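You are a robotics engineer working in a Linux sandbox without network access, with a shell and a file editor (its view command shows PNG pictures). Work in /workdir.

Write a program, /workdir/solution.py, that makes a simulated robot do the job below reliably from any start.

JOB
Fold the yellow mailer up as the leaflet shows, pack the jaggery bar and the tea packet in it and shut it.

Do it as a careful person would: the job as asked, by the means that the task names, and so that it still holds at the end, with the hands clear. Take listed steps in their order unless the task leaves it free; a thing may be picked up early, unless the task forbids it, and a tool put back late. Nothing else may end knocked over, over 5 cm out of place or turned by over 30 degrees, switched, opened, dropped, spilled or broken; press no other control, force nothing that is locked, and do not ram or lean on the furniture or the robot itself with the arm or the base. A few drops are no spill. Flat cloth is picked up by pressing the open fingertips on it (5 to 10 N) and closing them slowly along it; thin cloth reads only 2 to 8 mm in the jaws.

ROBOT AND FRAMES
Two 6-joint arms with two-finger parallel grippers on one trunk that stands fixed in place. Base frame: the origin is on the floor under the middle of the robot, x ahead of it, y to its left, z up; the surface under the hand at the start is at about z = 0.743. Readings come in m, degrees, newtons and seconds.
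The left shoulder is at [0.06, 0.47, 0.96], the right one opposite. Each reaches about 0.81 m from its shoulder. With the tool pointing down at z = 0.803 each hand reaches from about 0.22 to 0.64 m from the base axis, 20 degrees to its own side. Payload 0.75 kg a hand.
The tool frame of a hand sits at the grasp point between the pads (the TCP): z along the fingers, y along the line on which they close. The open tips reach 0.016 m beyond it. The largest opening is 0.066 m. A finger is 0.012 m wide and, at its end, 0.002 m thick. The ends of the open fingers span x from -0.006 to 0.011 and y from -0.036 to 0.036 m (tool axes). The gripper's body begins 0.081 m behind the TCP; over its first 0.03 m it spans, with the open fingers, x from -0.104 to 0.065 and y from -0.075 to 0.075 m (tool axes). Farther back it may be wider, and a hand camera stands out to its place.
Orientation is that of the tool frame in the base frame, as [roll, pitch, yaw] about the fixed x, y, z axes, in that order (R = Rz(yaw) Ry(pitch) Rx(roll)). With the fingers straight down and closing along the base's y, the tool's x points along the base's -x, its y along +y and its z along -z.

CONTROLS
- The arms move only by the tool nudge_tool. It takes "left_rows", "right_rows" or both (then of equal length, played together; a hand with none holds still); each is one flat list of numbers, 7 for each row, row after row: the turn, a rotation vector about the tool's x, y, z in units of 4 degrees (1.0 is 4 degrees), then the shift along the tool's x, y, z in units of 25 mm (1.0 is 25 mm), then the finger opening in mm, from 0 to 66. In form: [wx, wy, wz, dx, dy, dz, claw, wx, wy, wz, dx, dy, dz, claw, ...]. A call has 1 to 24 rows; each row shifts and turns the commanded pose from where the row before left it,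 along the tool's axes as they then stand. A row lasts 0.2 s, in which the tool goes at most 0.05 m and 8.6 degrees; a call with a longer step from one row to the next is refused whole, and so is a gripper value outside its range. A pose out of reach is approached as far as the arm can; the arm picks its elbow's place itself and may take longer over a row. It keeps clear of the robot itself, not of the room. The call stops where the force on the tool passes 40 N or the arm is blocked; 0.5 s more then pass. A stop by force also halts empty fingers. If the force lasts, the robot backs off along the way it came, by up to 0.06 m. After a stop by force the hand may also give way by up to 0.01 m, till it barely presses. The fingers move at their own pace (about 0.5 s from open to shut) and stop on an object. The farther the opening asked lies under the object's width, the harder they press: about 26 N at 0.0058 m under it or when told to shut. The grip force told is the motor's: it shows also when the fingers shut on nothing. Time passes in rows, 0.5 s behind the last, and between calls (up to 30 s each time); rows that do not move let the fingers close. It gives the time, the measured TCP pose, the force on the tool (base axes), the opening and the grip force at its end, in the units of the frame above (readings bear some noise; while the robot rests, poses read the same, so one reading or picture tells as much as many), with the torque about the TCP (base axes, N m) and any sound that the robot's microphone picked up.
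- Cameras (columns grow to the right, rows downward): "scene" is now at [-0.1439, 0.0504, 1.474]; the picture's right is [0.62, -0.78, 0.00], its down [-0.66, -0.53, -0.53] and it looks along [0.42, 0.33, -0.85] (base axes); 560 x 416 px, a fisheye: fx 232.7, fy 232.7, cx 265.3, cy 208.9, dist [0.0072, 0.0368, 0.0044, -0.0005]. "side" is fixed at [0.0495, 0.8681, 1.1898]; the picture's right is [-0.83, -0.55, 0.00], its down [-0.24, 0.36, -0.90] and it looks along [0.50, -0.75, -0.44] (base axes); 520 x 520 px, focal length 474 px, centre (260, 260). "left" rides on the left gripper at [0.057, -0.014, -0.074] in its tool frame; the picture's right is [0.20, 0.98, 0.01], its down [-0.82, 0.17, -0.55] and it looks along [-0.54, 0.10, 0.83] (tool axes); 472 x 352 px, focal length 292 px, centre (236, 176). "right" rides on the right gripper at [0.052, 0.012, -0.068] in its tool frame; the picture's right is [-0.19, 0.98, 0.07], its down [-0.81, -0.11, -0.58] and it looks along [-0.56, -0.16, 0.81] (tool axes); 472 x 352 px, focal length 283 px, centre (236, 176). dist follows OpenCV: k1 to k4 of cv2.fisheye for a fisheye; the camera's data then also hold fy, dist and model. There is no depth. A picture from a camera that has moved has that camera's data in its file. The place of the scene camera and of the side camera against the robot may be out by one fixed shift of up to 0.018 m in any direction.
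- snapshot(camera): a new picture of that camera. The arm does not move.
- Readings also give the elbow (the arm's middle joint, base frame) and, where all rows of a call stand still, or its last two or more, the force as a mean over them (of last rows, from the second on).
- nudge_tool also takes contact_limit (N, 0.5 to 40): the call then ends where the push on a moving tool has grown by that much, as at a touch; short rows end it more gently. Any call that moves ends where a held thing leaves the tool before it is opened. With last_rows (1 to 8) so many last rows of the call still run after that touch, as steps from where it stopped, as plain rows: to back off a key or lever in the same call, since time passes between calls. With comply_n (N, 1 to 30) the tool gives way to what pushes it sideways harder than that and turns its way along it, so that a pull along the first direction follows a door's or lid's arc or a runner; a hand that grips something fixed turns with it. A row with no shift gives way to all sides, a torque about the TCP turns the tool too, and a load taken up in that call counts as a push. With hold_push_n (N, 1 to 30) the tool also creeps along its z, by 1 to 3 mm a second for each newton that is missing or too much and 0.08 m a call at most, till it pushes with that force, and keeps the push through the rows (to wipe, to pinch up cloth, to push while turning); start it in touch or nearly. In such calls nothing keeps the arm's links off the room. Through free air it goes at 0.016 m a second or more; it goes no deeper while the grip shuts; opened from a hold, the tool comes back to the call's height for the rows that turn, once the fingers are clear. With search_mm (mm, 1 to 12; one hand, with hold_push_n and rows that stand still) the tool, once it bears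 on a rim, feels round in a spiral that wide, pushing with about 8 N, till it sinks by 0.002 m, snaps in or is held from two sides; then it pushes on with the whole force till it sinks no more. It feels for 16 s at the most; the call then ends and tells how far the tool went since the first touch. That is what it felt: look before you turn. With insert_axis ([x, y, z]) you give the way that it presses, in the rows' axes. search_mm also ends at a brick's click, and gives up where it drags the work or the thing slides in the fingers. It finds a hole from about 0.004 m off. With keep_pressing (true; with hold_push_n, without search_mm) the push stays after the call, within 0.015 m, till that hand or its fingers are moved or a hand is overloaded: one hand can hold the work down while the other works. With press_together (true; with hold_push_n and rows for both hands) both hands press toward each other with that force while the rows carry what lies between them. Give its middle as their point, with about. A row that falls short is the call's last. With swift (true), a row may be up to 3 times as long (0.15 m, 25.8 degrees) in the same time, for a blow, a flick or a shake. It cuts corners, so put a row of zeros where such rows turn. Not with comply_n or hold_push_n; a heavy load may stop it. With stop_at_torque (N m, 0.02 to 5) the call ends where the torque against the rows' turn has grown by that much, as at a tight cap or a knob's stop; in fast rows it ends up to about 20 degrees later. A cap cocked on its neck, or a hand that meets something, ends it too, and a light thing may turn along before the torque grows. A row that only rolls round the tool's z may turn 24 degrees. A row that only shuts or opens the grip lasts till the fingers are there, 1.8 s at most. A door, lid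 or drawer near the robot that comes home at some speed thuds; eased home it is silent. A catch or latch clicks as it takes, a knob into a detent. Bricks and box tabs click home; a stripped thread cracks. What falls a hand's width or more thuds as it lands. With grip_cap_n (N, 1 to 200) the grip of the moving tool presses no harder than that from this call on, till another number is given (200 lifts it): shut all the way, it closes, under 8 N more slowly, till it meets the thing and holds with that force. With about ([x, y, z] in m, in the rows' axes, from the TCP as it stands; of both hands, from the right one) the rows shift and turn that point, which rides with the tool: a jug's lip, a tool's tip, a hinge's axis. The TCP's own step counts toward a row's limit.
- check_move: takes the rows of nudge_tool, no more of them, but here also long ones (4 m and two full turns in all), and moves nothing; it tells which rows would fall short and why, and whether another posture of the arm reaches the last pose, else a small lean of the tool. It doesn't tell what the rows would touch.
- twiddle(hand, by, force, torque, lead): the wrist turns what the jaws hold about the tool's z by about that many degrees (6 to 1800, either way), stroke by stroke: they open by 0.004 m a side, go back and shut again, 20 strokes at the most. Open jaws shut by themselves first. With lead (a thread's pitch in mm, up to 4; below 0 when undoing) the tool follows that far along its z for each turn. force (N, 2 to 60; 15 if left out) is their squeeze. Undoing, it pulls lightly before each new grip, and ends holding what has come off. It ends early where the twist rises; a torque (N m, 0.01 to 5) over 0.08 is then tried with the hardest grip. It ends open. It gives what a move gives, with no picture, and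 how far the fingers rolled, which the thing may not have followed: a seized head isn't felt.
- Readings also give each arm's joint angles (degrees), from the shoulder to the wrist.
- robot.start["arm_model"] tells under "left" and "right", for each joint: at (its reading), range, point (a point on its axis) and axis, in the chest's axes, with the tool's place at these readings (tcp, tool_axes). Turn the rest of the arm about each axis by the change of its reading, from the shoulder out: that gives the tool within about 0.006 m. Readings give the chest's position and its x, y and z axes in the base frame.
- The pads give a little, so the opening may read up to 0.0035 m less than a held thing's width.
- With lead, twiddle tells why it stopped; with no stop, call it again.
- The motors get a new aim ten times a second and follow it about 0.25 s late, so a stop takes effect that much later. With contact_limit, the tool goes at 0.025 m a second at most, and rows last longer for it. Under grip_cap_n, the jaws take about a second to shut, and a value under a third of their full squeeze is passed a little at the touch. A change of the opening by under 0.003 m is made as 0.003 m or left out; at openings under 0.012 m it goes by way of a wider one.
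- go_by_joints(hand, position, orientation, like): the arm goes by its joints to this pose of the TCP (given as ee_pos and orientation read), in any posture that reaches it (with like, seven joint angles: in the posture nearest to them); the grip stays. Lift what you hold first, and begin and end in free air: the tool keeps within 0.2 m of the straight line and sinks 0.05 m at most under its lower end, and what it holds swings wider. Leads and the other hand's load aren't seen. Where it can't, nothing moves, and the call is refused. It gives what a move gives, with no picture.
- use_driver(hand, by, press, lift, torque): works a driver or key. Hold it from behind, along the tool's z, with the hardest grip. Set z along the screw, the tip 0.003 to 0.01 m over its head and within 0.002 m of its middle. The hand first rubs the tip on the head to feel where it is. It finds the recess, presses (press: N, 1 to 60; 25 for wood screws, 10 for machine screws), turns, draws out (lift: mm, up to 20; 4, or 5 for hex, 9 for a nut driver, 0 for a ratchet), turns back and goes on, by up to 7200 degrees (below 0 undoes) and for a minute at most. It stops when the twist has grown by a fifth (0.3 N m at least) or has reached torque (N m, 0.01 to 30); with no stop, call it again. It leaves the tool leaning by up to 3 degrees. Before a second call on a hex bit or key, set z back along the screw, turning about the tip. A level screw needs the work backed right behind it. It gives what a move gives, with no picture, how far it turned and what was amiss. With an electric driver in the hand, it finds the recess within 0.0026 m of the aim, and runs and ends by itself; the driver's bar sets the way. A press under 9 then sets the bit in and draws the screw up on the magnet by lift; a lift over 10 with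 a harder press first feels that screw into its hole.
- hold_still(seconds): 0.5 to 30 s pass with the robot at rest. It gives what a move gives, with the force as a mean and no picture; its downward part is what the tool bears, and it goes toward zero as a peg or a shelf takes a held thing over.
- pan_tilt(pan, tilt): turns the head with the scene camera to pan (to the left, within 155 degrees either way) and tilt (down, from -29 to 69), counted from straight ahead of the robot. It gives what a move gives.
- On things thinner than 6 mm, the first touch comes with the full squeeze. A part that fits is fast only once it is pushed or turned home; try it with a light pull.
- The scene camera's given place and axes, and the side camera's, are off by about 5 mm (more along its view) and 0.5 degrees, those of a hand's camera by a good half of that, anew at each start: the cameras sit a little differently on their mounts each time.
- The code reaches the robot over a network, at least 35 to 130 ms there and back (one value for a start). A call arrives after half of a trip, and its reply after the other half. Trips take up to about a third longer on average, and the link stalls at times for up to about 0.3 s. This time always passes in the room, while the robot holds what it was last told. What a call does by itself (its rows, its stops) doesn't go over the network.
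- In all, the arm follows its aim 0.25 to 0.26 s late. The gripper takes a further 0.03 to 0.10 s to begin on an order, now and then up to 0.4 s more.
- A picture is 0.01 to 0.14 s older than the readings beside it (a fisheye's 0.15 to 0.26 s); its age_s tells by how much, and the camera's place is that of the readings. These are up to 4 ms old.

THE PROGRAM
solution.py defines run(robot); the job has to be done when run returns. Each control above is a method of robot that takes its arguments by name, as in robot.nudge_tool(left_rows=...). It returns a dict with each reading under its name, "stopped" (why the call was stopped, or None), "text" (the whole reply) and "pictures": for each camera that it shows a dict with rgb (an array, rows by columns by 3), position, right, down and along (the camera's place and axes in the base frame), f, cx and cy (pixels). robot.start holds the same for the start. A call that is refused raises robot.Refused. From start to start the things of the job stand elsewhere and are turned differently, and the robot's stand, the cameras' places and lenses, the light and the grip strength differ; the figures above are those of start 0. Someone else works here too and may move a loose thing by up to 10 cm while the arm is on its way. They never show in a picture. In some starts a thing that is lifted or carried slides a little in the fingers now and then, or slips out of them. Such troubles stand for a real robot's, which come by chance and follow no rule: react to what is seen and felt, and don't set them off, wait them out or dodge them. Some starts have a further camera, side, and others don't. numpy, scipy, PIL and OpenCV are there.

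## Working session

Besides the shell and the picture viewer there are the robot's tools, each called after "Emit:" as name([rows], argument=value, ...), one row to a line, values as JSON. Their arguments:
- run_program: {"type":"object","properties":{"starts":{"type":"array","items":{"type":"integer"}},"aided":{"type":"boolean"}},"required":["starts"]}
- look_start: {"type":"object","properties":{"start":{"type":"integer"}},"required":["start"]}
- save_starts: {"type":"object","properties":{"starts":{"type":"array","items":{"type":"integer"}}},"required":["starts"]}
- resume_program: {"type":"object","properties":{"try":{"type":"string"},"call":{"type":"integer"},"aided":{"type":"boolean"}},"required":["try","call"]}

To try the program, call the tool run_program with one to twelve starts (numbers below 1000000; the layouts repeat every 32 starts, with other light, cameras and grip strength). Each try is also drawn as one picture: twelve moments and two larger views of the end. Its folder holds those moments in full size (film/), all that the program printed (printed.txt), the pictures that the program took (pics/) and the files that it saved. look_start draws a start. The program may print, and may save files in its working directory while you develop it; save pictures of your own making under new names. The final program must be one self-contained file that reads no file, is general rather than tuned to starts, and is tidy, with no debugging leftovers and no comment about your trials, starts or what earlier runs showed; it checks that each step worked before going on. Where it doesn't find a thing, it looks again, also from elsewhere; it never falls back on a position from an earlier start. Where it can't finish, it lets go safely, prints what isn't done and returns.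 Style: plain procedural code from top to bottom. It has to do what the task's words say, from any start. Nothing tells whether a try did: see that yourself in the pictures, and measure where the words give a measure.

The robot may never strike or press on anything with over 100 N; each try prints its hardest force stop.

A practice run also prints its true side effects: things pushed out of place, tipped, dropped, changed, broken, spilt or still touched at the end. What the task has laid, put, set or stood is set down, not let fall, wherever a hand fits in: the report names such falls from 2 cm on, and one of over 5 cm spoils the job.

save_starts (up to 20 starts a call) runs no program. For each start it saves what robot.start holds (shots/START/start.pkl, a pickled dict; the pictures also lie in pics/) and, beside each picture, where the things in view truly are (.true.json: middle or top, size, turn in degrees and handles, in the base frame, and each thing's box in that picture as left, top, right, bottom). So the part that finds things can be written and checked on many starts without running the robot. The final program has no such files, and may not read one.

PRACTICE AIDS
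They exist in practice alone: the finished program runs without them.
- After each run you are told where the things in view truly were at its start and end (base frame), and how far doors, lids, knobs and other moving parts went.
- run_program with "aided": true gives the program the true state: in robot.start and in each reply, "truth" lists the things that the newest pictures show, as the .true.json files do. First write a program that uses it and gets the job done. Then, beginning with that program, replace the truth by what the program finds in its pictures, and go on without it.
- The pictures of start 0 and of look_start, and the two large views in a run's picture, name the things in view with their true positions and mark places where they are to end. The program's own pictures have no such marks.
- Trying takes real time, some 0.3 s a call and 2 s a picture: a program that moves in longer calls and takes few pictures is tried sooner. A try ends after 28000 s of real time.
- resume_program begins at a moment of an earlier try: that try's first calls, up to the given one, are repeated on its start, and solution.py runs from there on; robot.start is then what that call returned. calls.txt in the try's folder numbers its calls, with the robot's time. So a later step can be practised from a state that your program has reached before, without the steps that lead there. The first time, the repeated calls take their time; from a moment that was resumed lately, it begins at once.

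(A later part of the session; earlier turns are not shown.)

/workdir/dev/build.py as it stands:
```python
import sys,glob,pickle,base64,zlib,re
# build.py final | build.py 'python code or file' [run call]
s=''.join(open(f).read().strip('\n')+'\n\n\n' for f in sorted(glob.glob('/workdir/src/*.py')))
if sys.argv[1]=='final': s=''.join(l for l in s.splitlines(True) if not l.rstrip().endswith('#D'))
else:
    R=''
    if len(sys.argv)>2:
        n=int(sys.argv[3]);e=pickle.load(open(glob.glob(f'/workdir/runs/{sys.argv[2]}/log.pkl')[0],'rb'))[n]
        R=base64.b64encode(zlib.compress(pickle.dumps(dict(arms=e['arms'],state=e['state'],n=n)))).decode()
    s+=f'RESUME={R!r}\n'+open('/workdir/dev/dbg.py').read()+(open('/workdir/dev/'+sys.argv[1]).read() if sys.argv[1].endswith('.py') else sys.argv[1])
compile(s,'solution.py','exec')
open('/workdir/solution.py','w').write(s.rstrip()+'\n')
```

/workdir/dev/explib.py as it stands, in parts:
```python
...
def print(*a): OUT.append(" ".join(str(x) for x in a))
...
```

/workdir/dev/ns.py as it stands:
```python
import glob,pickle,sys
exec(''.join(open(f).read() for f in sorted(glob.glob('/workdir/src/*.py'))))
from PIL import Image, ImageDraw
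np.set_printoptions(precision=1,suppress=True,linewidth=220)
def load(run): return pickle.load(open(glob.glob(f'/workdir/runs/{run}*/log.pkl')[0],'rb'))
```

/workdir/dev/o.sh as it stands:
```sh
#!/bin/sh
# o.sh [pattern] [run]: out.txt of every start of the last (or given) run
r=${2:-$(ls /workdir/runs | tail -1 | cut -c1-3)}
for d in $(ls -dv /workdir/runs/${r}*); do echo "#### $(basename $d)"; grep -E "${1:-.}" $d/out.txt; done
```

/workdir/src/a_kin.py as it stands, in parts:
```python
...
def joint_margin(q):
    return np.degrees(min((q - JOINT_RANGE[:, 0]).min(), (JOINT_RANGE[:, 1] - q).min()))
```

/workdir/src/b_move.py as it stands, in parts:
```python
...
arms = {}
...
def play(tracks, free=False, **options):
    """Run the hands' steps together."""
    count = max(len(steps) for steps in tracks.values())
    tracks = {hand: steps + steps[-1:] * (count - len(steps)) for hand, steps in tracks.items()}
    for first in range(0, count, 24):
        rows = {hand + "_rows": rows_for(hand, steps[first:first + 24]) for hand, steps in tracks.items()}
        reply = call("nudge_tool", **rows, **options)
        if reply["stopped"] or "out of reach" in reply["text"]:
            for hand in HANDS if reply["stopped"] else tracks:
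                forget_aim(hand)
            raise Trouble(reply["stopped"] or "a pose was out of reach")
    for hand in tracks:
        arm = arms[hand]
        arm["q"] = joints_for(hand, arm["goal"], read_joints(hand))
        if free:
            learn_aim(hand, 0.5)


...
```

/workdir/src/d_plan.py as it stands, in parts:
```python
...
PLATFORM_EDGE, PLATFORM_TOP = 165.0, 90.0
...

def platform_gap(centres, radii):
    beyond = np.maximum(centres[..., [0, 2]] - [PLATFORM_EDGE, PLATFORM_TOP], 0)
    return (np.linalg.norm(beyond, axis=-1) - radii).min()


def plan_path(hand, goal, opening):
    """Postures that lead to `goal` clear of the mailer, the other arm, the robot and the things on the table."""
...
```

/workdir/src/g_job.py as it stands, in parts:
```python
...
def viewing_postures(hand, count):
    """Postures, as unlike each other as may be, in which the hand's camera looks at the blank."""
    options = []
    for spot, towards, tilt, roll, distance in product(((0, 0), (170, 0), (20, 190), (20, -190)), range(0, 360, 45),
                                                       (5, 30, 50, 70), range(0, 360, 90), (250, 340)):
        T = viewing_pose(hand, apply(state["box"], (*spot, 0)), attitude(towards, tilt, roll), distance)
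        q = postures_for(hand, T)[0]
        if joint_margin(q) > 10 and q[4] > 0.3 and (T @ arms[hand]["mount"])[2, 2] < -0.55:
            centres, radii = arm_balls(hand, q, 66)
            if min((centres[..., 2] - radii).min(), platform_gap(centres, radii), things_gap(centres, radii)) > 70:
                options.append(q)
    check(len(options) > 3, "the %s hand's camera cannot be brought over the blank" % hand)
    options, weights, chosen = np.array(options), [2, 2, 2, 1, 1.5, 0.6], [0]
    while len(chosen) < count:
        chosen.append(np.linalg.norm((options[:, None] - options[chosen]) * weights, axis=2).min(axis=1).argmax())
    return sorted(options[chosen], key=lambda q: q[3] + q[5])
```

Emit:
run_program(starts=[28], aided=true)

```text
start 28: the program ran to its end; ended at 36 s after 20 calls; force stops 0; side effects: none; picture: runs/054_start28/film.png
truly, at the start (base frame, m): yellow mailer middle [0.326, 0.162, 0.749], turned -36.0 degrees; jaggery bar middle [0.563, -0.158, 0.76], turned -140.0 degrees; yellow mailer inside top [0.328, 0.165, 0.75], turned -36.0 degrees; tea packet middle [0.504, -0.089, 0.762], turned 8.0 degrees; yellow mailer back wall middle [0.38, 0.236, 0.749], turned to -0.0 degrees (shut 90.0, open 0.0); yellow mailer lid middle [0.433, 0.308, 0.749], turned to -0.0 degrees (shut 90.0, open 0.0); yellow mailer left back ear middle [0.285, 0.304, 0.749], turned to 0.0 degrees (shut 90.0, open 0.0); yellow mailer right back ear middle [0.473, 0.166, 0.749], turned to 0.0 degrees (shut 90.0, open 0.0); yellow mailer left lid wing middle [0.348, 0.372, 0.749], turned to 0.0 degrees (shut 90.0, open 0.0); yellow mailer right lid wing middle [0.519, 0.246, 0.749], turned to 0.0 degrees (shut 90.0, open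 0.0); yellow mailer left outer wall middle [0.224, 0.237, 0.749], turned to -0.0 degrees (shut 90.0, open 0.0); yellow mailer right outer wall middle [0.427, 0.088, 0.749], turned to -0.0 degrees (shut 90.0, open 0.0); yellow mailer tuck flap middle [0.484, 0.378, 0.749], turned to -0.0 degrees (shut 90.0, open 0.0); yellow mailer left wall top middle [0.195, 0.258, 0.749], turned to 0.0 degrees (shut 90.0, open 0.0); yellow mailer right wall top middle [0.456, 0.066, 0.749], turned to 0.0 degrees (shut 90.0, open 0.0); yellow mailer front wall middle [0.272, 0.089, 0.749], turned to 0.0 degrees (shut 90.0, open 0.0)
truly, at the end (base frame, m): yellow mailer middle [0.326, 0.162, 0.749], turned -36.0 degrees; jaggery bar middle [0.563, -0.158, 0.76], turned -140.0 degrees; yellow mailer inside top [0.328, 0.165, 0.75], turned -36.0 degrees; tea packet middle [0.504, -0.089, 0.762], turned 8.0 degrees; yellow mailer left inner wall middle [0.167, 0.279, 0.749], turned to 0.0 degrees (shut 90.0, open 0.0); yellow mailer left wall top middle [0.195, 0.258, 0.749], turned to 0.0 degrees (shut 90.0, open 0.0); yellow mailer left back ear middle [0.285, 0.304, 0.749], turned to 0.0 degrees (shut 90.0, open 0.0); yellow mailer left outer wall middle [0.224, 0.237, 0.749], turned to -0.0 degrees (shut 90.0, open 0.0); yellow mailer left lid wing middle [0.348, 0.372, 0.749], turned to 0.0 degrees (shut 90.0, open 0.0); yellow mailer left front ear middle [0.179, 0.158, 0.749], turned to -0.0 degrees (shut 90.0, open 0.0); yellow mailer back wall middle [0.38, 0.236, 0.749], turned to -0.0 degrees (shut 90.0, open 0.0); yellow mailer lid middle [0.433, 0.308, 0.749], turned to -0.0 degrees (shut 90.0, open 0.0); yellow mailer front wall middle [0.272, 0.089, 0.749], turned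 to 0.0 degrees (shut 90.0, open 0.0); yellow mailer tuck flap middle [0.484, 0.378, 0.749], turned to -0.0 degrees (shut 90.0, open 0.0)
truly, parts that move: yellow mailer back wall turns from 90 (shut) to 0 (open) degrees: -0 at the start, -0 to -0 on the way, -0 at the end; yellow mailer lid turns from 90 (shut) to 0 (open) degrees: -0 at the start, -0 to -0 on the way, -0 at the end; yellow mailer left back ear turns from 90 (shut) to 0 (open) degrees: 0 at the start, 0 to 0 on the way, 0 at the end; yellow mailer right back ear turns from 90 (shut) to 0 (open) degrees: 0 at the start, 0 to 0 on the way, 0 at the end; yellow mailer left lid wing turns from 90 (shut) to 0 (open) degrees: 0 at the start, 0 to 0 on the way, 0 at the end; yellow mailer right lid wing turns from 90 (shut) to 0 (open) degrees: 0 at the start, 0 to 0 on the way, 0 at the end; yellow mailer left outer wall turns from 90 (shut) to 0 (open) degrees: -0 at the start, -0 to -0 on the way, -0 at the end; yellow mailer right outer wall turns from 90 (shut) to 0 (open) degrees: -0 at the start, -0 to -0 on the way, -0 at the end
```

```bash
cd /workdir; dev/o.sh
```

```text
#### 054_start28
== 0 step 0 t 0
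5 look 1.0 M[-1 -10 0]
!! 20 a pose was out of reach get_bearings:1331 go_to_posture:491
end 0 t 35
```

```bash
cd /workdir/dev; python3 - <<'E'
from ns import *
L=load('054')
for i,e in enumerate(L):
    if e['tag']=='nudge_tool': print(i,np.degrees(e['arms']['left']['q']),np.delete(e['left_joint angles'],2))
t=L[20]['text'];print(t[t.index('out of')-40:][:500])
E
```

```text
2 [ -2.1 -10.4 128.1   0.   62.4  -2.1] [ -1.8 -10.5 127.8   0.1  62.6  -2. ]
3 [ -2.1 -10.4 128.1  -0.   62.4  -2.1] [ -1.9 -10.6 128.    0.1  62.5  -2.1]
6 [ 52.6   4.1 110.9 -16.2  77.6 -93.3] [ 52.3   4.5 111.2 -16.2  77.4 -93.3]
7 [  80.    11.3  102.3  -24.3   85.2 -138.9] [  79.7   11.6  102.7  -24.1   85.  -138.7]
10 [  23.2   51.4   48.3  -11.3  108.1 -112.7] [  23.3   51.5   48.5  -11.3  108.  -112.7]
13 [  23.5    9.9  110.6   19.8   32.7 -125.6] [  23.5   10.3  110.1   19.5   33.  -125.4]
16 [108.1 -15.4 136.8 -22.2  81.8 -58.5] [108.  -16.  136.9 -22.   81.7 -58.6]
17 [132.8 -22.8 144.4 -34.4  96.1 -38.9] [132.4 -23.3 144.4 -34.3  95.7 -39.1]
20 [ 47.5 -58.5 149.9  -3.7  85.2 -42.3] [ 87.3 -42.7 147.6 -18.   90.  -40.6]
lbow: [0.052, 0.6298, 1.2211]
left hand out of reach, approached as far as the arm can: row 10 (row 10: the arm would meet the robot's body; short by 0.005 m and 5.0 degrees)
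right_ee_pos: [0.3296, -0.4805, 0.9286]
right_orientation: [180.0, -0.1, 179.7]
right_ft_force: [3.8, -0.2, -0.3]
right_torque: [0.04, 0.11, -0.01]
right_width: 0.0659
right_finger_force: 0.0
right_joint angles: [-2.2, -10.6, 0.0, 127.9, 0.0, 62.8, -2.0]
right_elbow: [0.0631, -0.47, 1.2659]
left joints allow a turn about th
```

```bash
cd /workdir; python3 - <<'E'
s=open('src/d_plan.py').read()
s=s.replace('''def platform_gap(centres, radii):
    beyond = np.maximum(centres[..., [0, 2]] - [PLATFORM_EDGE, PLATFORM_TOP], 0)
    return (np.linalg.norm(beyond, axis=-1) - radii).min()
''','''def platform_gap(centres, radii):
    """The gap to the robot's platform and to the columns on it that bear the arms."""
    platform = np.linalg.norm(np.maximum(centres[..., [0, 2]] - [PLATFORM_EDGE, PLATFORM_TOP], 0), axis=-1)
    column = np.linalg.norm(np.maximum(np.abs(centres) - [60, 470, 220], [-np.inf, -np.inf, 0]), axis=-1) - 60
    return (np.minimum(platform, column) - radii).min()
''');open('src/d_plan.py','w').write(s)
s=open('src/g_job.py').read()
s=s.replace('''        if joint_margin(q) > 10 and q[4] > 0.3 and (T @''','''        if joint_margin(q) > 10 and q[0] < 1.7 and q[1] > -0.4 and q[4] > 0.3 and (T @''');open('src/g_job.py','w').write(s)
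E
python3 dev/build.py 'STOP_AT=2;MAXFAIL=1'
```

```text
(no output)
```

Emit:
run_program(starts=[0,2,9,28], aided=true)

```text
start 0: the program ran to its end; ended at 279 s after 157 calls; force stops 1, the hardest at 47 N; side effects: tea mailer back is still touched; tea mailer right inner is still touched; picture: runs/055_start0/film.png
truly, at the start (base frame, m): yellow mailer middle [0.395, 0.279, 0.744], turned -81.0 degrees; jaggery bar middle [0.553, -0.054, 0.756], turned -116.0 degrees; yellow mailer inside top [0.399, 0.28, 0.746], turned -81.0 degrees; tea packet middle [0.472, -0.056, 0.757], turned -105.0 degrees; yellow mailer left outer wall middle [0.376, 0.404, 0.744], turned to -0.0 degrees (shut 90.0, open 0.0); yellow mailer left back ear middle [0.467, 0.407, 0.744], turned to 0.0 degrees (shut 90.0, open 0.0); yellow mailer back wall middle [0.486, 0.293, 0.744], turned to -0.0 degrees (shut 90.0, open 0.0); yellow mailer left wall top middle [0.371, 0.439, 0.744], turned to 0.0 degrees (shut 90.0, open 0.0); yellow mailer left front ear middle [0.289, 0.381, 0.744], turned to -0.0 degrees (shut 90.0, open 0.0); yellow mailer left inner wall middle [0.366, 0.474, 0.744], turned to 0.0 degrees (shut 90.0, open 0.0); yellow mailer front wall middle [0.305, 0.266, 0.744], turned to 0.0 degrees (shut 90.0, open 0.0); yellow mailer right inner wall middle [0.425, 0.084, 0.744], turned to 0.0 degrees (shut 90.0, open 0.0); yellow mailer right front ear middle [0.323, 0.151, 0.744], turned to -0.0 degrees (shut 90.0, open 0.0); yellow mailer left lid wing middle [0.559, 0.411, 0.744], turned to 0.0 degrees (shut 90.0, open 0.0); yellow mailer lid middle [0.575, 0.306, 0.744], turned to -0.0 degrees (shut 90.0, open 0.0); yellow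 mailer right wall top middle [0.419, 0.119, 0.744], turned to 0.0 degrees (shut 90.0, open 0.0)
truly, at the end (base frame, m): yellow mailer middle [0.334, 0.175, 0.744], turned -80.0 degrees; jaggery bar middle [0.564, -0.079, 0.756], turned -97.0 degrees; yellow mailer inside top [0.338, 0.176, 0.746], turned -80.0 degrees; tea packet middle [0.487, -0.105, 0.757], turned -88.0 degrees; yellow mailer right inner wall middle [0.369, -0.019, 0.744], turned to 0.4 degrees (shut 90.0, open 0.0); yellow mailer right wall top middle [0.362, 0.016, 0.745], turned to -0.4 degrees (shut 90.0, open 0.0); yellow mailer left back ear middle [0.352, 0.295, 0.769], turned to -17.2 degrees (shut 90.0, open 0.0); yellow mailer right outer wall middle [0.356, 0.051, 0.745], turned to 0.0 degrees (shut 90.0, open 0.0); yellow mailer left outer wall middle [0.312, 0.299, 0.745], turned to 0.0 degrees (shut 90.0, open 0.0); yellow mailer left lid wing middle [0.273, 0.272, 0.813], turned to 10.2 degrees (shut 90.0, open 0.0); yellow mailer back wall middle [0.366, 0.181, 0.764], turned to 143.3 degrees (shut 90.0, open 0.0); yellow mailer right back ear middle [0.392, 0.069, 0.769], turned to -17.2 degrees (shut 90.0, open 0.0); yellow mailer left wall top middle [0.305, 0.335, 0.745], turned to 0.0 degrees (shut 90.0, open 0.0); yellow mailer right lid wing middle [0.313, 0.064, 0.817], turned to 0.0 degrees (shut 90.0, open 0.0); yellow mailer lid middle [0.294, 0.168, 0.816], turned to 1.6 degrees (shut 90.0, open 0.0); yellow mailer right front ear middle [0.266, 0.045, 0.745], turned to 1.3 degrees (shut 90.0, open 0.0)
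truly, parts that move: yellow mailer left outer wall turns from 90 (shut) to 0 (open) degrees: -0 at the start, -0 to 0.1 on the way, 0 at the end; yellow mailer left back ear turns from 90 (shut) to 0 (open) degrees: 0 at the start, -17.3 to 0.1 on the way, -17.2 at the end; yellow mailer back wall turns from 90 (shut) to 0 (open) degrees: -0 at the start, -0 to 143.5 on the way, 143.3 at the end; yellow mailer left wall top turns from 90 (shut) to 0 (open) degrees: 0 at the start, 0 to 0 on the way, 0 at the end; yellow mailer left front ear turns from 90 (shut) to 0 (open) degrees: -0 at the start, -0 to -0 on the way, 0 at the end; yellow mailer left inner wall turns from 90 (shut) to 0 (open) degrees: 0 at the start, 0 to 0 on the way, -0 at the end; yellow mailer front wall turns from 90 (shut) to 0 (open) degrees: 0 at the start, 0 to 0 on the way, 0 at the end; yellow mailer right inner wall turns from 90 (shut) to 0 (open) degrees: 0 at the start, 0 to 0.5 on the way, 0.4 at the end

start 2: the program ran to its end; ended at 247 s after 140 calls; force stops 1, the hardest at 52 N; side effects: tea mailer back is still touched; tea mailer right inner is still touched; picture: runs/055_start2/film.png
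truly, at the start (base frame, m): yellow mailer middle [0.277, 0.146, 0.734], turned -73.0 degrees; jaggery bar middle [0.36, -0.178, 0.746], turned -166.0 degrees; yellow mailer inside top [0.281, 0.147, 0.736], turned -73.0 degrees; tea packet middle [0.364, -0.289, 0.746], turned -1.0 degrees; parcel tray middle [0.366, -0.238, 0.739], turned -175.0 degrees; yellow mailer right inner wall middle [0.335, -0.042, 0.734], turned to 0.0 degrees (shut 90.0, open 0.0); yellow mailer back wall middle [0.365, 0.173, 0.734], turned to -0.0 degrees (shut 90.0, open 0.0); yellow mailer right back ear middle [0.398, 0.061, 0.734], turned to 0.0 degrees (shut 90.0, open 0.0); yellow mailer right outer wall middle [0.314, 0.026, 0.734], turned to -0.0 degrees (shut 90.0, open 0.0); yellow mailer right wall top middle [0.325, -0.009, 0.734], turned to 0.0 degrees (shut 90.0, open 0.0); yellow mailer front wall middle [0.19, 0.119, 0.734], turned to 0.0 degrees (shut 90.0, open 0.0); napkin middle [0.51, -0.44, 0.756], its own corners [[0.511, -0.422, 0.733], [0.497, -0.54, 0.741], [0.533, -0.557, 0.733], [0.588, -0.325, 0.733]], 30% lying open; yellow mailer lid middle [0.451, 0.199, 0.734], turned to -0.0 degrees (shut 90.0, open 0.0); yellow mailer right front ear middle [0.225, 0.009, 0.734], turned to -0.0 degrees (shut 90.0, open 0.0); yellow mailer right lid wing middle [0.483, 0.098, 0.734], turned to 0.0 degrees (shut 90.0, open 0.0); yellow mailer left back ear middle [0.33, 0.284, 0.734], turned to 0.0 degrees (shut 90.0, open 0.0)
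truly, at the end (base frame, m): yellow mailer middle [0.372, 0.166, 0.734], turned -83.0 degrees; jaggery bar middle [0.36, -0.178, 0.746], turned -166.0 degrees; yellow mailer inside top [0.376, 0.167, 0.736], turned -83.0 degrees; tea packet middle [0.364, -0.289, 0.746], turned -1.0 degrees; yellow mailer right inner wall middle [0.394, -0.03, 0.734], turned to 0.4 degrees (shut 90.0, open 0.0); yellow mailer right wall top middle [0.39, 0.005, 0.734], turned to -0.4 degrees (shut 90.0, open 0.0); yellow mailer left back ear middle [0.397, 0.285, 0.759], turned to -16.3 degrees (shut 90.0, open 0.0); yellow mailer right outer wall middle [0.386, 0.041, 0.734], turned to 0.0 degrees (shut 90.0, open 0.0); yellow mailer left outer wall middle [0.357, 0.291, 0.734], turned to 0.1 degrees (shut 90.0, open 0.0); yellow mailer left lid wing middle [0.317, 0.266, 0.803], turned to 11.5 degrees (shut 90.0, open 0.0); yellow mailer right back ear middle [0.423, 0.056, 0.759], turned to -16.3 degrees (shut 90.0, open 0.0); yellow mailer back wall middle [0.404, 0.17, 0.754], turned to 142.6 degrees (shut 90.0, open 0.0); yellow mailer left wall top middle [0.353, 0.327, 0.734], turned to 0.0 degrees (shut 90.0, open 0.0); yellow mailer right lid wing middle [0.344, 0.056, 0.807], turned to 0.0 degrees (shut 90.0, open 0.0); yellow mailer lid middle [0.332, 0.162, 0.807], turned to 1.7 degrees (shut 90.0, open 0.0); yellow mailer right front ear middle [0.295, 0.04, 0.735], turned to 1.2 degrees (shut 90.0, open 0.0)
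truly, parts that move: yellow mailer right inner wall turns from 90 (shut) to 0 (open) degrees: 0 at the start, 0 to 0.6 on the way, 0.4 at the end; yellow mailer back wall turns from 90 (shut) to 0 (open) degrees: -0 at the start, -0 to 142.7 on the way, 142.6 at the end; yellow mailer right back ear turns from 90 (shut) to 0 (open) degrees: 0 at the start, -16.4 to 0 on the way, -16.3 at the end; yellow mailer right outer wall turns from 90 (shut) to 0 (open) degrees: -0 at the start, -0 to 2.4 on the way, 0 at the end; yellow mailer right wall top turns from 90 (shut) to 0 (open) degrees: 0 at the start, -0.5 to 0.5 on the way, -0.4 at the end; yellow mailer front wall turns from 90 (shut) to 0 (open) degrees: 0 at the start, 0 to 0 on the way, 0 at the end; yellow mailer lid turns from 90 (shut) to 0 (open) degrees: -0 at the start, -0 to 7.9 on the way, 1.7 at the end; yellow mailer right front ear turns from 90 (shut) to 0 (open) degrees: -0 at the start, -0 to 2 on the way, 1.2 at the end

start 9: the program ran to its end; ended at 234 s after 136 calls; force stops 1, the hardest at 46 N; side effects: tea mailer back is still touched; tea mailer right inner is still touched; picture: runs/055_start9/film.png
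truly, at the start (base frame, m): yellow mailer middle [0.402, 0.292, 0.739], turned -96.0 degrees; jaggery bar middle [0.497, -0.05, 0.752], turned 94.0 degrees; yellow mailer inside top [0.406, 0.292, 0.741], turned -96.0 degrees; tea packet middle [0.42, -0.095, 0.752], turned -93.0 degrees; yellow mailer left outer wall middle [0.416, 0.418, 0.739], turned to -0.0 degrees (shut 90.0, open 0.0); yellow mailer left back ear middle [0.504, 0.398, 0.739], turned to 0.0 degrees (shut 90.0, open 0.0); yellow mailer left wall top middle [0.42, 0.453, 0.739], turned to 0.0 degrees (shut 90.0, open 0.0); yellow mailer back wall middle [0.493, 0.283, 0.739], turned to -0.0 degrees (shut 90.0, open 0.0); yellow mailer left inner wall middle [0.423, 0.488, 0.739], turned to 0.0 degrees (shut 90.0, open 0.0); yellow mailer left front ear middle [0.325, 0.418, 0.739], turned to -0.0 degrees (shut 90.0, open 0.0); yellow mailer front wall middle [0.312, 0.302, 0.739], turned to 0.0 degrees (shut 90.0, open 0.0); yellow mailer left lid wing middle [0.595, 0.379, 0.739], turned to 0.0 degrees (shut 90.0, open 0.0); yellow mailer lid middle [0.583, 0.273, 0.739], turned to -0.0 degrees (shut 90.0, open 0.0); yellow mailer right outer wall middle [0.389, 0.167, 0.739], turned to -0.0 degrees (shut 90.0, open 0.0); yellow mailer right back ear middle [0.48, 0.167, 0.739], turned to 0.0 degrees (shut 90.0, open 0.0); yellow mailer right front ear middle [0.3, 0.187, 0.739], turned to -0.0 degrees (shut 90.0, open 0.0)
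truly, at the end (base frame, m): yellow mailer middle [0.32, 0.18, 0.739], turned -95.0 degrees; jaggery bar middle [0.497, -0.05, 0.752], turned 94.0 degrees; yellow mailer inside top [0.324, 0.179, 0.741], turned -95.0 degrees; tea packet middle [0.42, -0.095, 0.752], turned -93.0 degrees; yellow mailer right inner wall middle [0.303, -0.017, 0.739], turned to 0.3 degrees (shut 90.0, open 0.0); yellow mailer right wall top middle [0.306, 0.018, 0.739], turned to -0.3 degrees (shut 90.0, open 0.0); yellow mailer left back ear middle [0.368, 0.291, 0.764], turned to -14.1 degrees (shut 90.0, open 0.0); yellow mailer right outer wall middle [0.309, 0.054, 0.739], turned to 0.0 degrees (shut 90.0, open 0.0); yellow mailer left outer wall middle [0.33, 0.305, 0.739], turned to 0.1 degrees (shut 90.0, open 0.0); yellow mailer left lid wing middle [0.288, 0.288, 0.811], turned to 10.3 degrees (shut 90.0, open 0.0); yellow mailer right back ear middle [0.349, 0.061, 0.764], turned to -14.3 degrees (shut 90.0, open 0.0); yellow mailer back wall middle [0.353, 0.177, 0.759], turned to 141.4 degrees (shut 90.0, open 0.0); yellow mailer left wall top middle [0.334, 0.341, 0.739], turned to 0.0 degrees (shut 90.0, open 0.0); yellow mailer right lid wing middle [0.273, 0.077, 0.815], turned to 0.0 degrees (shut 90.0, open 0.0); yellow mailer lid middle [0.282, 0.183, 0.814], turned to 1.5 degrees (shut 90.0, open 0.0); yellow mailer right front ear middle [0.22, 0.071, 0.74], turned to 1.3 degrees (shut 90.0, open 0.0)
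truly, parts that move: yellow mailer left outer wall turns from 90 (shut) to 0 (open) degrees: -0 at the start, -0 to 0.1 on the way, 0.1 at the end; yellow mailer left back ear turns from 90 (shut) to 0 (open) degrees: 0 at the start, -14.2 to 0.1 on the way, -14.1 at the end; yellow mailer left wall top turns from 90 (shut) to 0 (open) degrees: 0 at the start, 0 to 0 on the way, 0 at the end; yellow mailer back wall turns from 90 (shut) to 0 (open) degrees: -0 at the start, -0 to 141.4 on the way, 141.4 at the end; yellow mailer left inner wall turns from 90 (shut) to 0 (open) degrees: 0 at the start, 0 to 0 on the way, -0 at the end; yellow mailer left front ear turns from 90 (shut) to 0 (open) degrees: -0 at the start, -0 to -0 on the way, 0 at the end; yellow mailer front wall turns from 90 (shut) to 0 (open) degrees: 0 at the start, 0 to 0 on the way, 0 at the end; yellow mailer left lid wing turns from 90 (shut) to 0 (open) degrees: 0 at the start, 0 to 27.7 on the way, 10.3 at the end

start 28: the program ran to its end; ended at 192 s after 120 calls; force stops 0; side effects: none; picture: runs/055_start28/film.png
truly, at the start (base frame, m): yellow mailer middle [0.326, 0.162, 0.749], turned -36.0 degrees; jaggery bar middle [0.563, -0.158, 0.76], turned -140.0 degrees; yellow mailer inside top [0.328, 0.165, 0.75], turned -36.0 degrees; tea packet middle [0.504, -0.089, 0.762], turned 8.0 degrees; yellow mailer back wall middle [0.38, 0.236, 0.749], turned to -0.0 degrees (shut 90.0, open 0.0); yellow mailer lid middle [0.433, 0.308, 0.749], turned to -0.0 degrees (shut 90.0, open 0.0); yellow mailer left back ear middle [0.285, 0.304, 0.749], turned to 0.0 degrees (shut 90.0, open 0.0); yellow mailer right back ear middle [0.473, 0.166, 0.749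], turned to 0.0 degrees (shut 90.0, open 0.0); yellow mailer left lid wing middle [0.348, 0.372, 0.749], turned to 0.0 degrees (shut 90.0, open 0.0); yellow mailer right lid wing middle [0.519, 0.246, 0.749], turned to 0.0 degrees (shut 90.0, open 0.0); yellow mailer left outer wall middle [0.224, 0.237, 0.749], turned to -0.0 degrees (shut 90.0, open 0.0); yellow mailer right outer wall middle [0.427, 0.088, 0.749], turned to -0.0 degrees (shut 90.0, open 0.0); yellow mailer tuck flap middle [0.484, 0.378, 0.749], turned to -0.0 degrees (shut 90.0, open 0.0); yellow mailer left wall top middle [0.195, 0.258, 0.749], turned to 0.0 degrees (shut 90.0, open 0.0); yellow mailer right wall top middle [0.456, 0.066, 0.749], turned to 0.0 degrees (shut 90.0, open 0.0); yellow mailer front wall middle [0.272, 0.089, 0.749], turned to 0.0 degrees (shut 90.0, open 0.0)
truly, at the end (base frame, m): yellow mailer middle [0.369, 0.18, 0.749], turned -42.0 degrees; jaggery bar middle [0.564, -0.159, 0.76], turned -140.0 degrees; yellow mailer inside top [0.372, 0.183, 0.75], turned -42.0 degrees; tea packet middle [0.505, -0.09, 0.762], turned 8.0 degrees; yellow mailer front wall middle [0.308, 0.113, 0.749], turned to 0.0 degrees (shut 90.0, open 0.0); yellow mailer back wall middle [0.431, 0.248, 0.749], turned to -0.0 degrees (shut 90.0, open 0.0); yellow mailer left outer wall middle [0.276, 0.265, 0.749], turned to 0.0 degrees (shut 90.0, open 0.0); yellow mailer right outer wall middle [0.463, 0.096, 0.749], turned to 0.0 degrees (shut 90.0, open 0.0); yellow mailer left front ear middle [0.223, 0.192, 0.749], turned to 0.0 degrees (shut 90.0, open 0.0); yellow mailer right front ear middle [0.395, 0.036, 0.749], turned to 0.0 degrees (shut 90.0, open 0.0); yellow mailer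 left back ear middle [0.344, 0.325, 0.749], turned to 0.0 degrees (shut 90.0, open 0.0); yellow mailer right back ear middle [0.516, 0.169, 0.749], turned to 0.0 degrees (shut 90.0, open 0.0); yellow mailer left wall top middle [0.25, 0.289, 0.749], turned to 0.0 degrees (shut 90.0, open 0.0); yellow mailer right wall top middle [0.489, 0.072, 0.749], turned to -0.0 degrees (shut 90.0, open 0.0); yellow mailer left inner wall middle [0.223, 0.313, 0.749], turned to -0.0 degrees (shut 90.0, open 0.0); yellow mailer right inner wall middle [0.515, 0.048, 0.749], turned to 0.0 degrees (shut 90.0, open 0.0)
truly, parts that move: yellow mailer back wall turns from 90 (shut) to 0 (open) degrees: -0 at the start, -0 to -0 on the way, -0 at the end; yellow mailer lid turns from 90 (shut) to 0 (open) degrees: -0 at the start, -0 to -0 on the way, -0 at the end; yellow mailer left back ear turns from 90 (shut) to 0 (open) degrees: 0 at the start, 0 to 0 on the way, 0 at the end; yellow mailer right back ear turns from 90 (shut) to 0 (open) degrees: 0 at the start, 0 to 0 on the way, 0 at the end; yellow mailer left lid wing turns from 90 (shut) to 0 (open) degrees: 0 at the start, 0 to 0 on the way, 0 at the end; yellow mailer right lid wing turns from 90 (shut) to 0 (open) degrees: 0 at the start, 0 to 0 on the way, 0 at the end; yellow mailer left outer wall turns from 90 (shut) to 0 (open) degrees: -0 at the start, -0 to -0 on the way, 0 at the end; yellow mailer right outer wall turns from 90 (shut) to 0 (open) degrees: -0 at the start, -0 to -0 on the way, 0 at the end
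```

```bash
cd /workdir; dev/o.sh
```

```text
#### 055_start0
== 0 step 0 t 0
5 look 1.0 M[-5 -11 0]
40 look 1.0 M[-5 -11 0]
73 look 1.0 M[-5 -11 0]
cal [0.9 1.] [1.7 2.2 0.3] [1.2 3.7 0.9 0.1] [-2.9 -0.7 1.7 1.8]
== 75 step 1 t 138
place [325. 170.] 7 room 9
route [0 80] -1 room 12
slid [22.7 25.7] 5
slid [7.1 7.9] 7
slid [5.6 6.4] 7
slid [4.3 4.6] 7
slid [4. 4.3] 7
slid [2.8 4.3] 6
127 pried w61.2 [1.2 2.8 0.9] l[180 104 15]f[-7 7 20] Lw=27
133 look 0.8 Lw=7
141 under l[197 121 23]f[-4 10 9] r[-12 -59 9]f[1 2 19]
142 forked l[61 87 135]f[5 1 -5] M[4 -3 -3] B=78 lid=8 Lw=13
145 look 0.8 back:32 B=31 Lw=10
154 look 0.8 lid=1
!! 157 stopped in row 4 (left hand): the force on the tool passed its limit at 47 N (the readings are from after the raise_back_wall:1373 work:1017 B=144 Lbe=-17 Rbe=-17
end 1 t 279
#### 055_start2
== 0 step 0 t 0
5 look 1.0 M[4 -8 0]
39 look 1.0 M[4 -8 0]
73 look 1.0 M[4 -8 0]
cal [0.8 0.9] [-2.7 2.2 0.] [-4.2 0.3 -1. 3.] [-4.1 -3. 0.3 -2.2]
== 75 step 1 t 133
place [370. 170.] 7 room 9
route [0 0] -10 room 2
slid [-7.2 -4.9] 5
slid [-2.7 -1.1] 4
slid [-1.4 -1.2] 4
110 pried w63.6 [1.2 -1.3 2.1] l[179 101 16]f[-9 7 21] Lw=28
116 look 0.8 Lw=8
125 under l[196 120 24]f[-4 8 9] r[-13 -57 10]f[2 2 20]
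126 forked l[56 90 134]f[4 2 -4] M[6 -4 -4] B=80 lid=8 Lw=15
129 look 0.8 back:34 B=32 Lw=12
131 look 0.8 lid=1
!! 140 stopped in row 3 (left hand): the force on the tool passed its limit at 52 N (the readings are from after the raise_back_wall:1373 work:1017 B=143 Lbe=-16 Rbe=-16
end 1 t 246
#### 055_start9
== 0 step 0 t 0
5 look 1.0 M[-7 -3 0]
41 look 1.0 M[-7 -3 0]
75 look 1.0 M[-7 -3 0]
cal [0.9 1.] [0.5 -1.9 -0.2] [7.6 -3.8 0.6 0.3] [1.9 -1.4 0. 0.7]
== 77 step 1 t 122
place [310. 185.] 0 room 7
slid [21.2 19.9] -2
slid [6.4 2.3] -1
104 pried w61.6 [-0.5 -1.8 1.2] l[178 103 15]f[-9 4 18] Lw=28
110 look 0.9 Lw=8
121 under l[192 111 23]f[1 1 0] r[-12 -58 9]f[1 2 18]
122 forked l[59 89 135]f[5 1 -4] M[5 -5 -4] B=79 lid=8 Lw=13
125 look 0.9 back:33 B=31 Lw=10
133 look 0.9 lid=1
!! 136 stopped in row 4 (left hand): the force on the tool passed its limit at 46 N (the readings are from after the raise_back_wall:1373 work:1017 B=141 Lbe=-14 Rbe=-14
end 1 t 234
#### 055_start28
== 0 step 0 t 0
5 look 1.0 M[-1 -10 0]
40 look 1.0 M[-1 -10 0]
74 look 1.0 M[-1 -10 0]
cal [0.6 0.9] [0.8 -4.4 0.5] [0.2 -5.6 0.8 4.5] [1.6 -2.8 0.7 -3.2]
== 76 step 1 t 126
place [370. 170.] 7 room 9
slid [-23.6 10.] 45
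route [40 40] -45 room 10
slid [-24.4 -4.4] 43
route [40 40] -43 room 10
slid [2.8 12.] 43
slid [1. 11.7] 42
slid [-1.9 12.6] 41
slid [-3.1 13.] 40
!! 120 the blank does not slide raise_back_wall:1350 slide_to:1061
end 1 t 191
```

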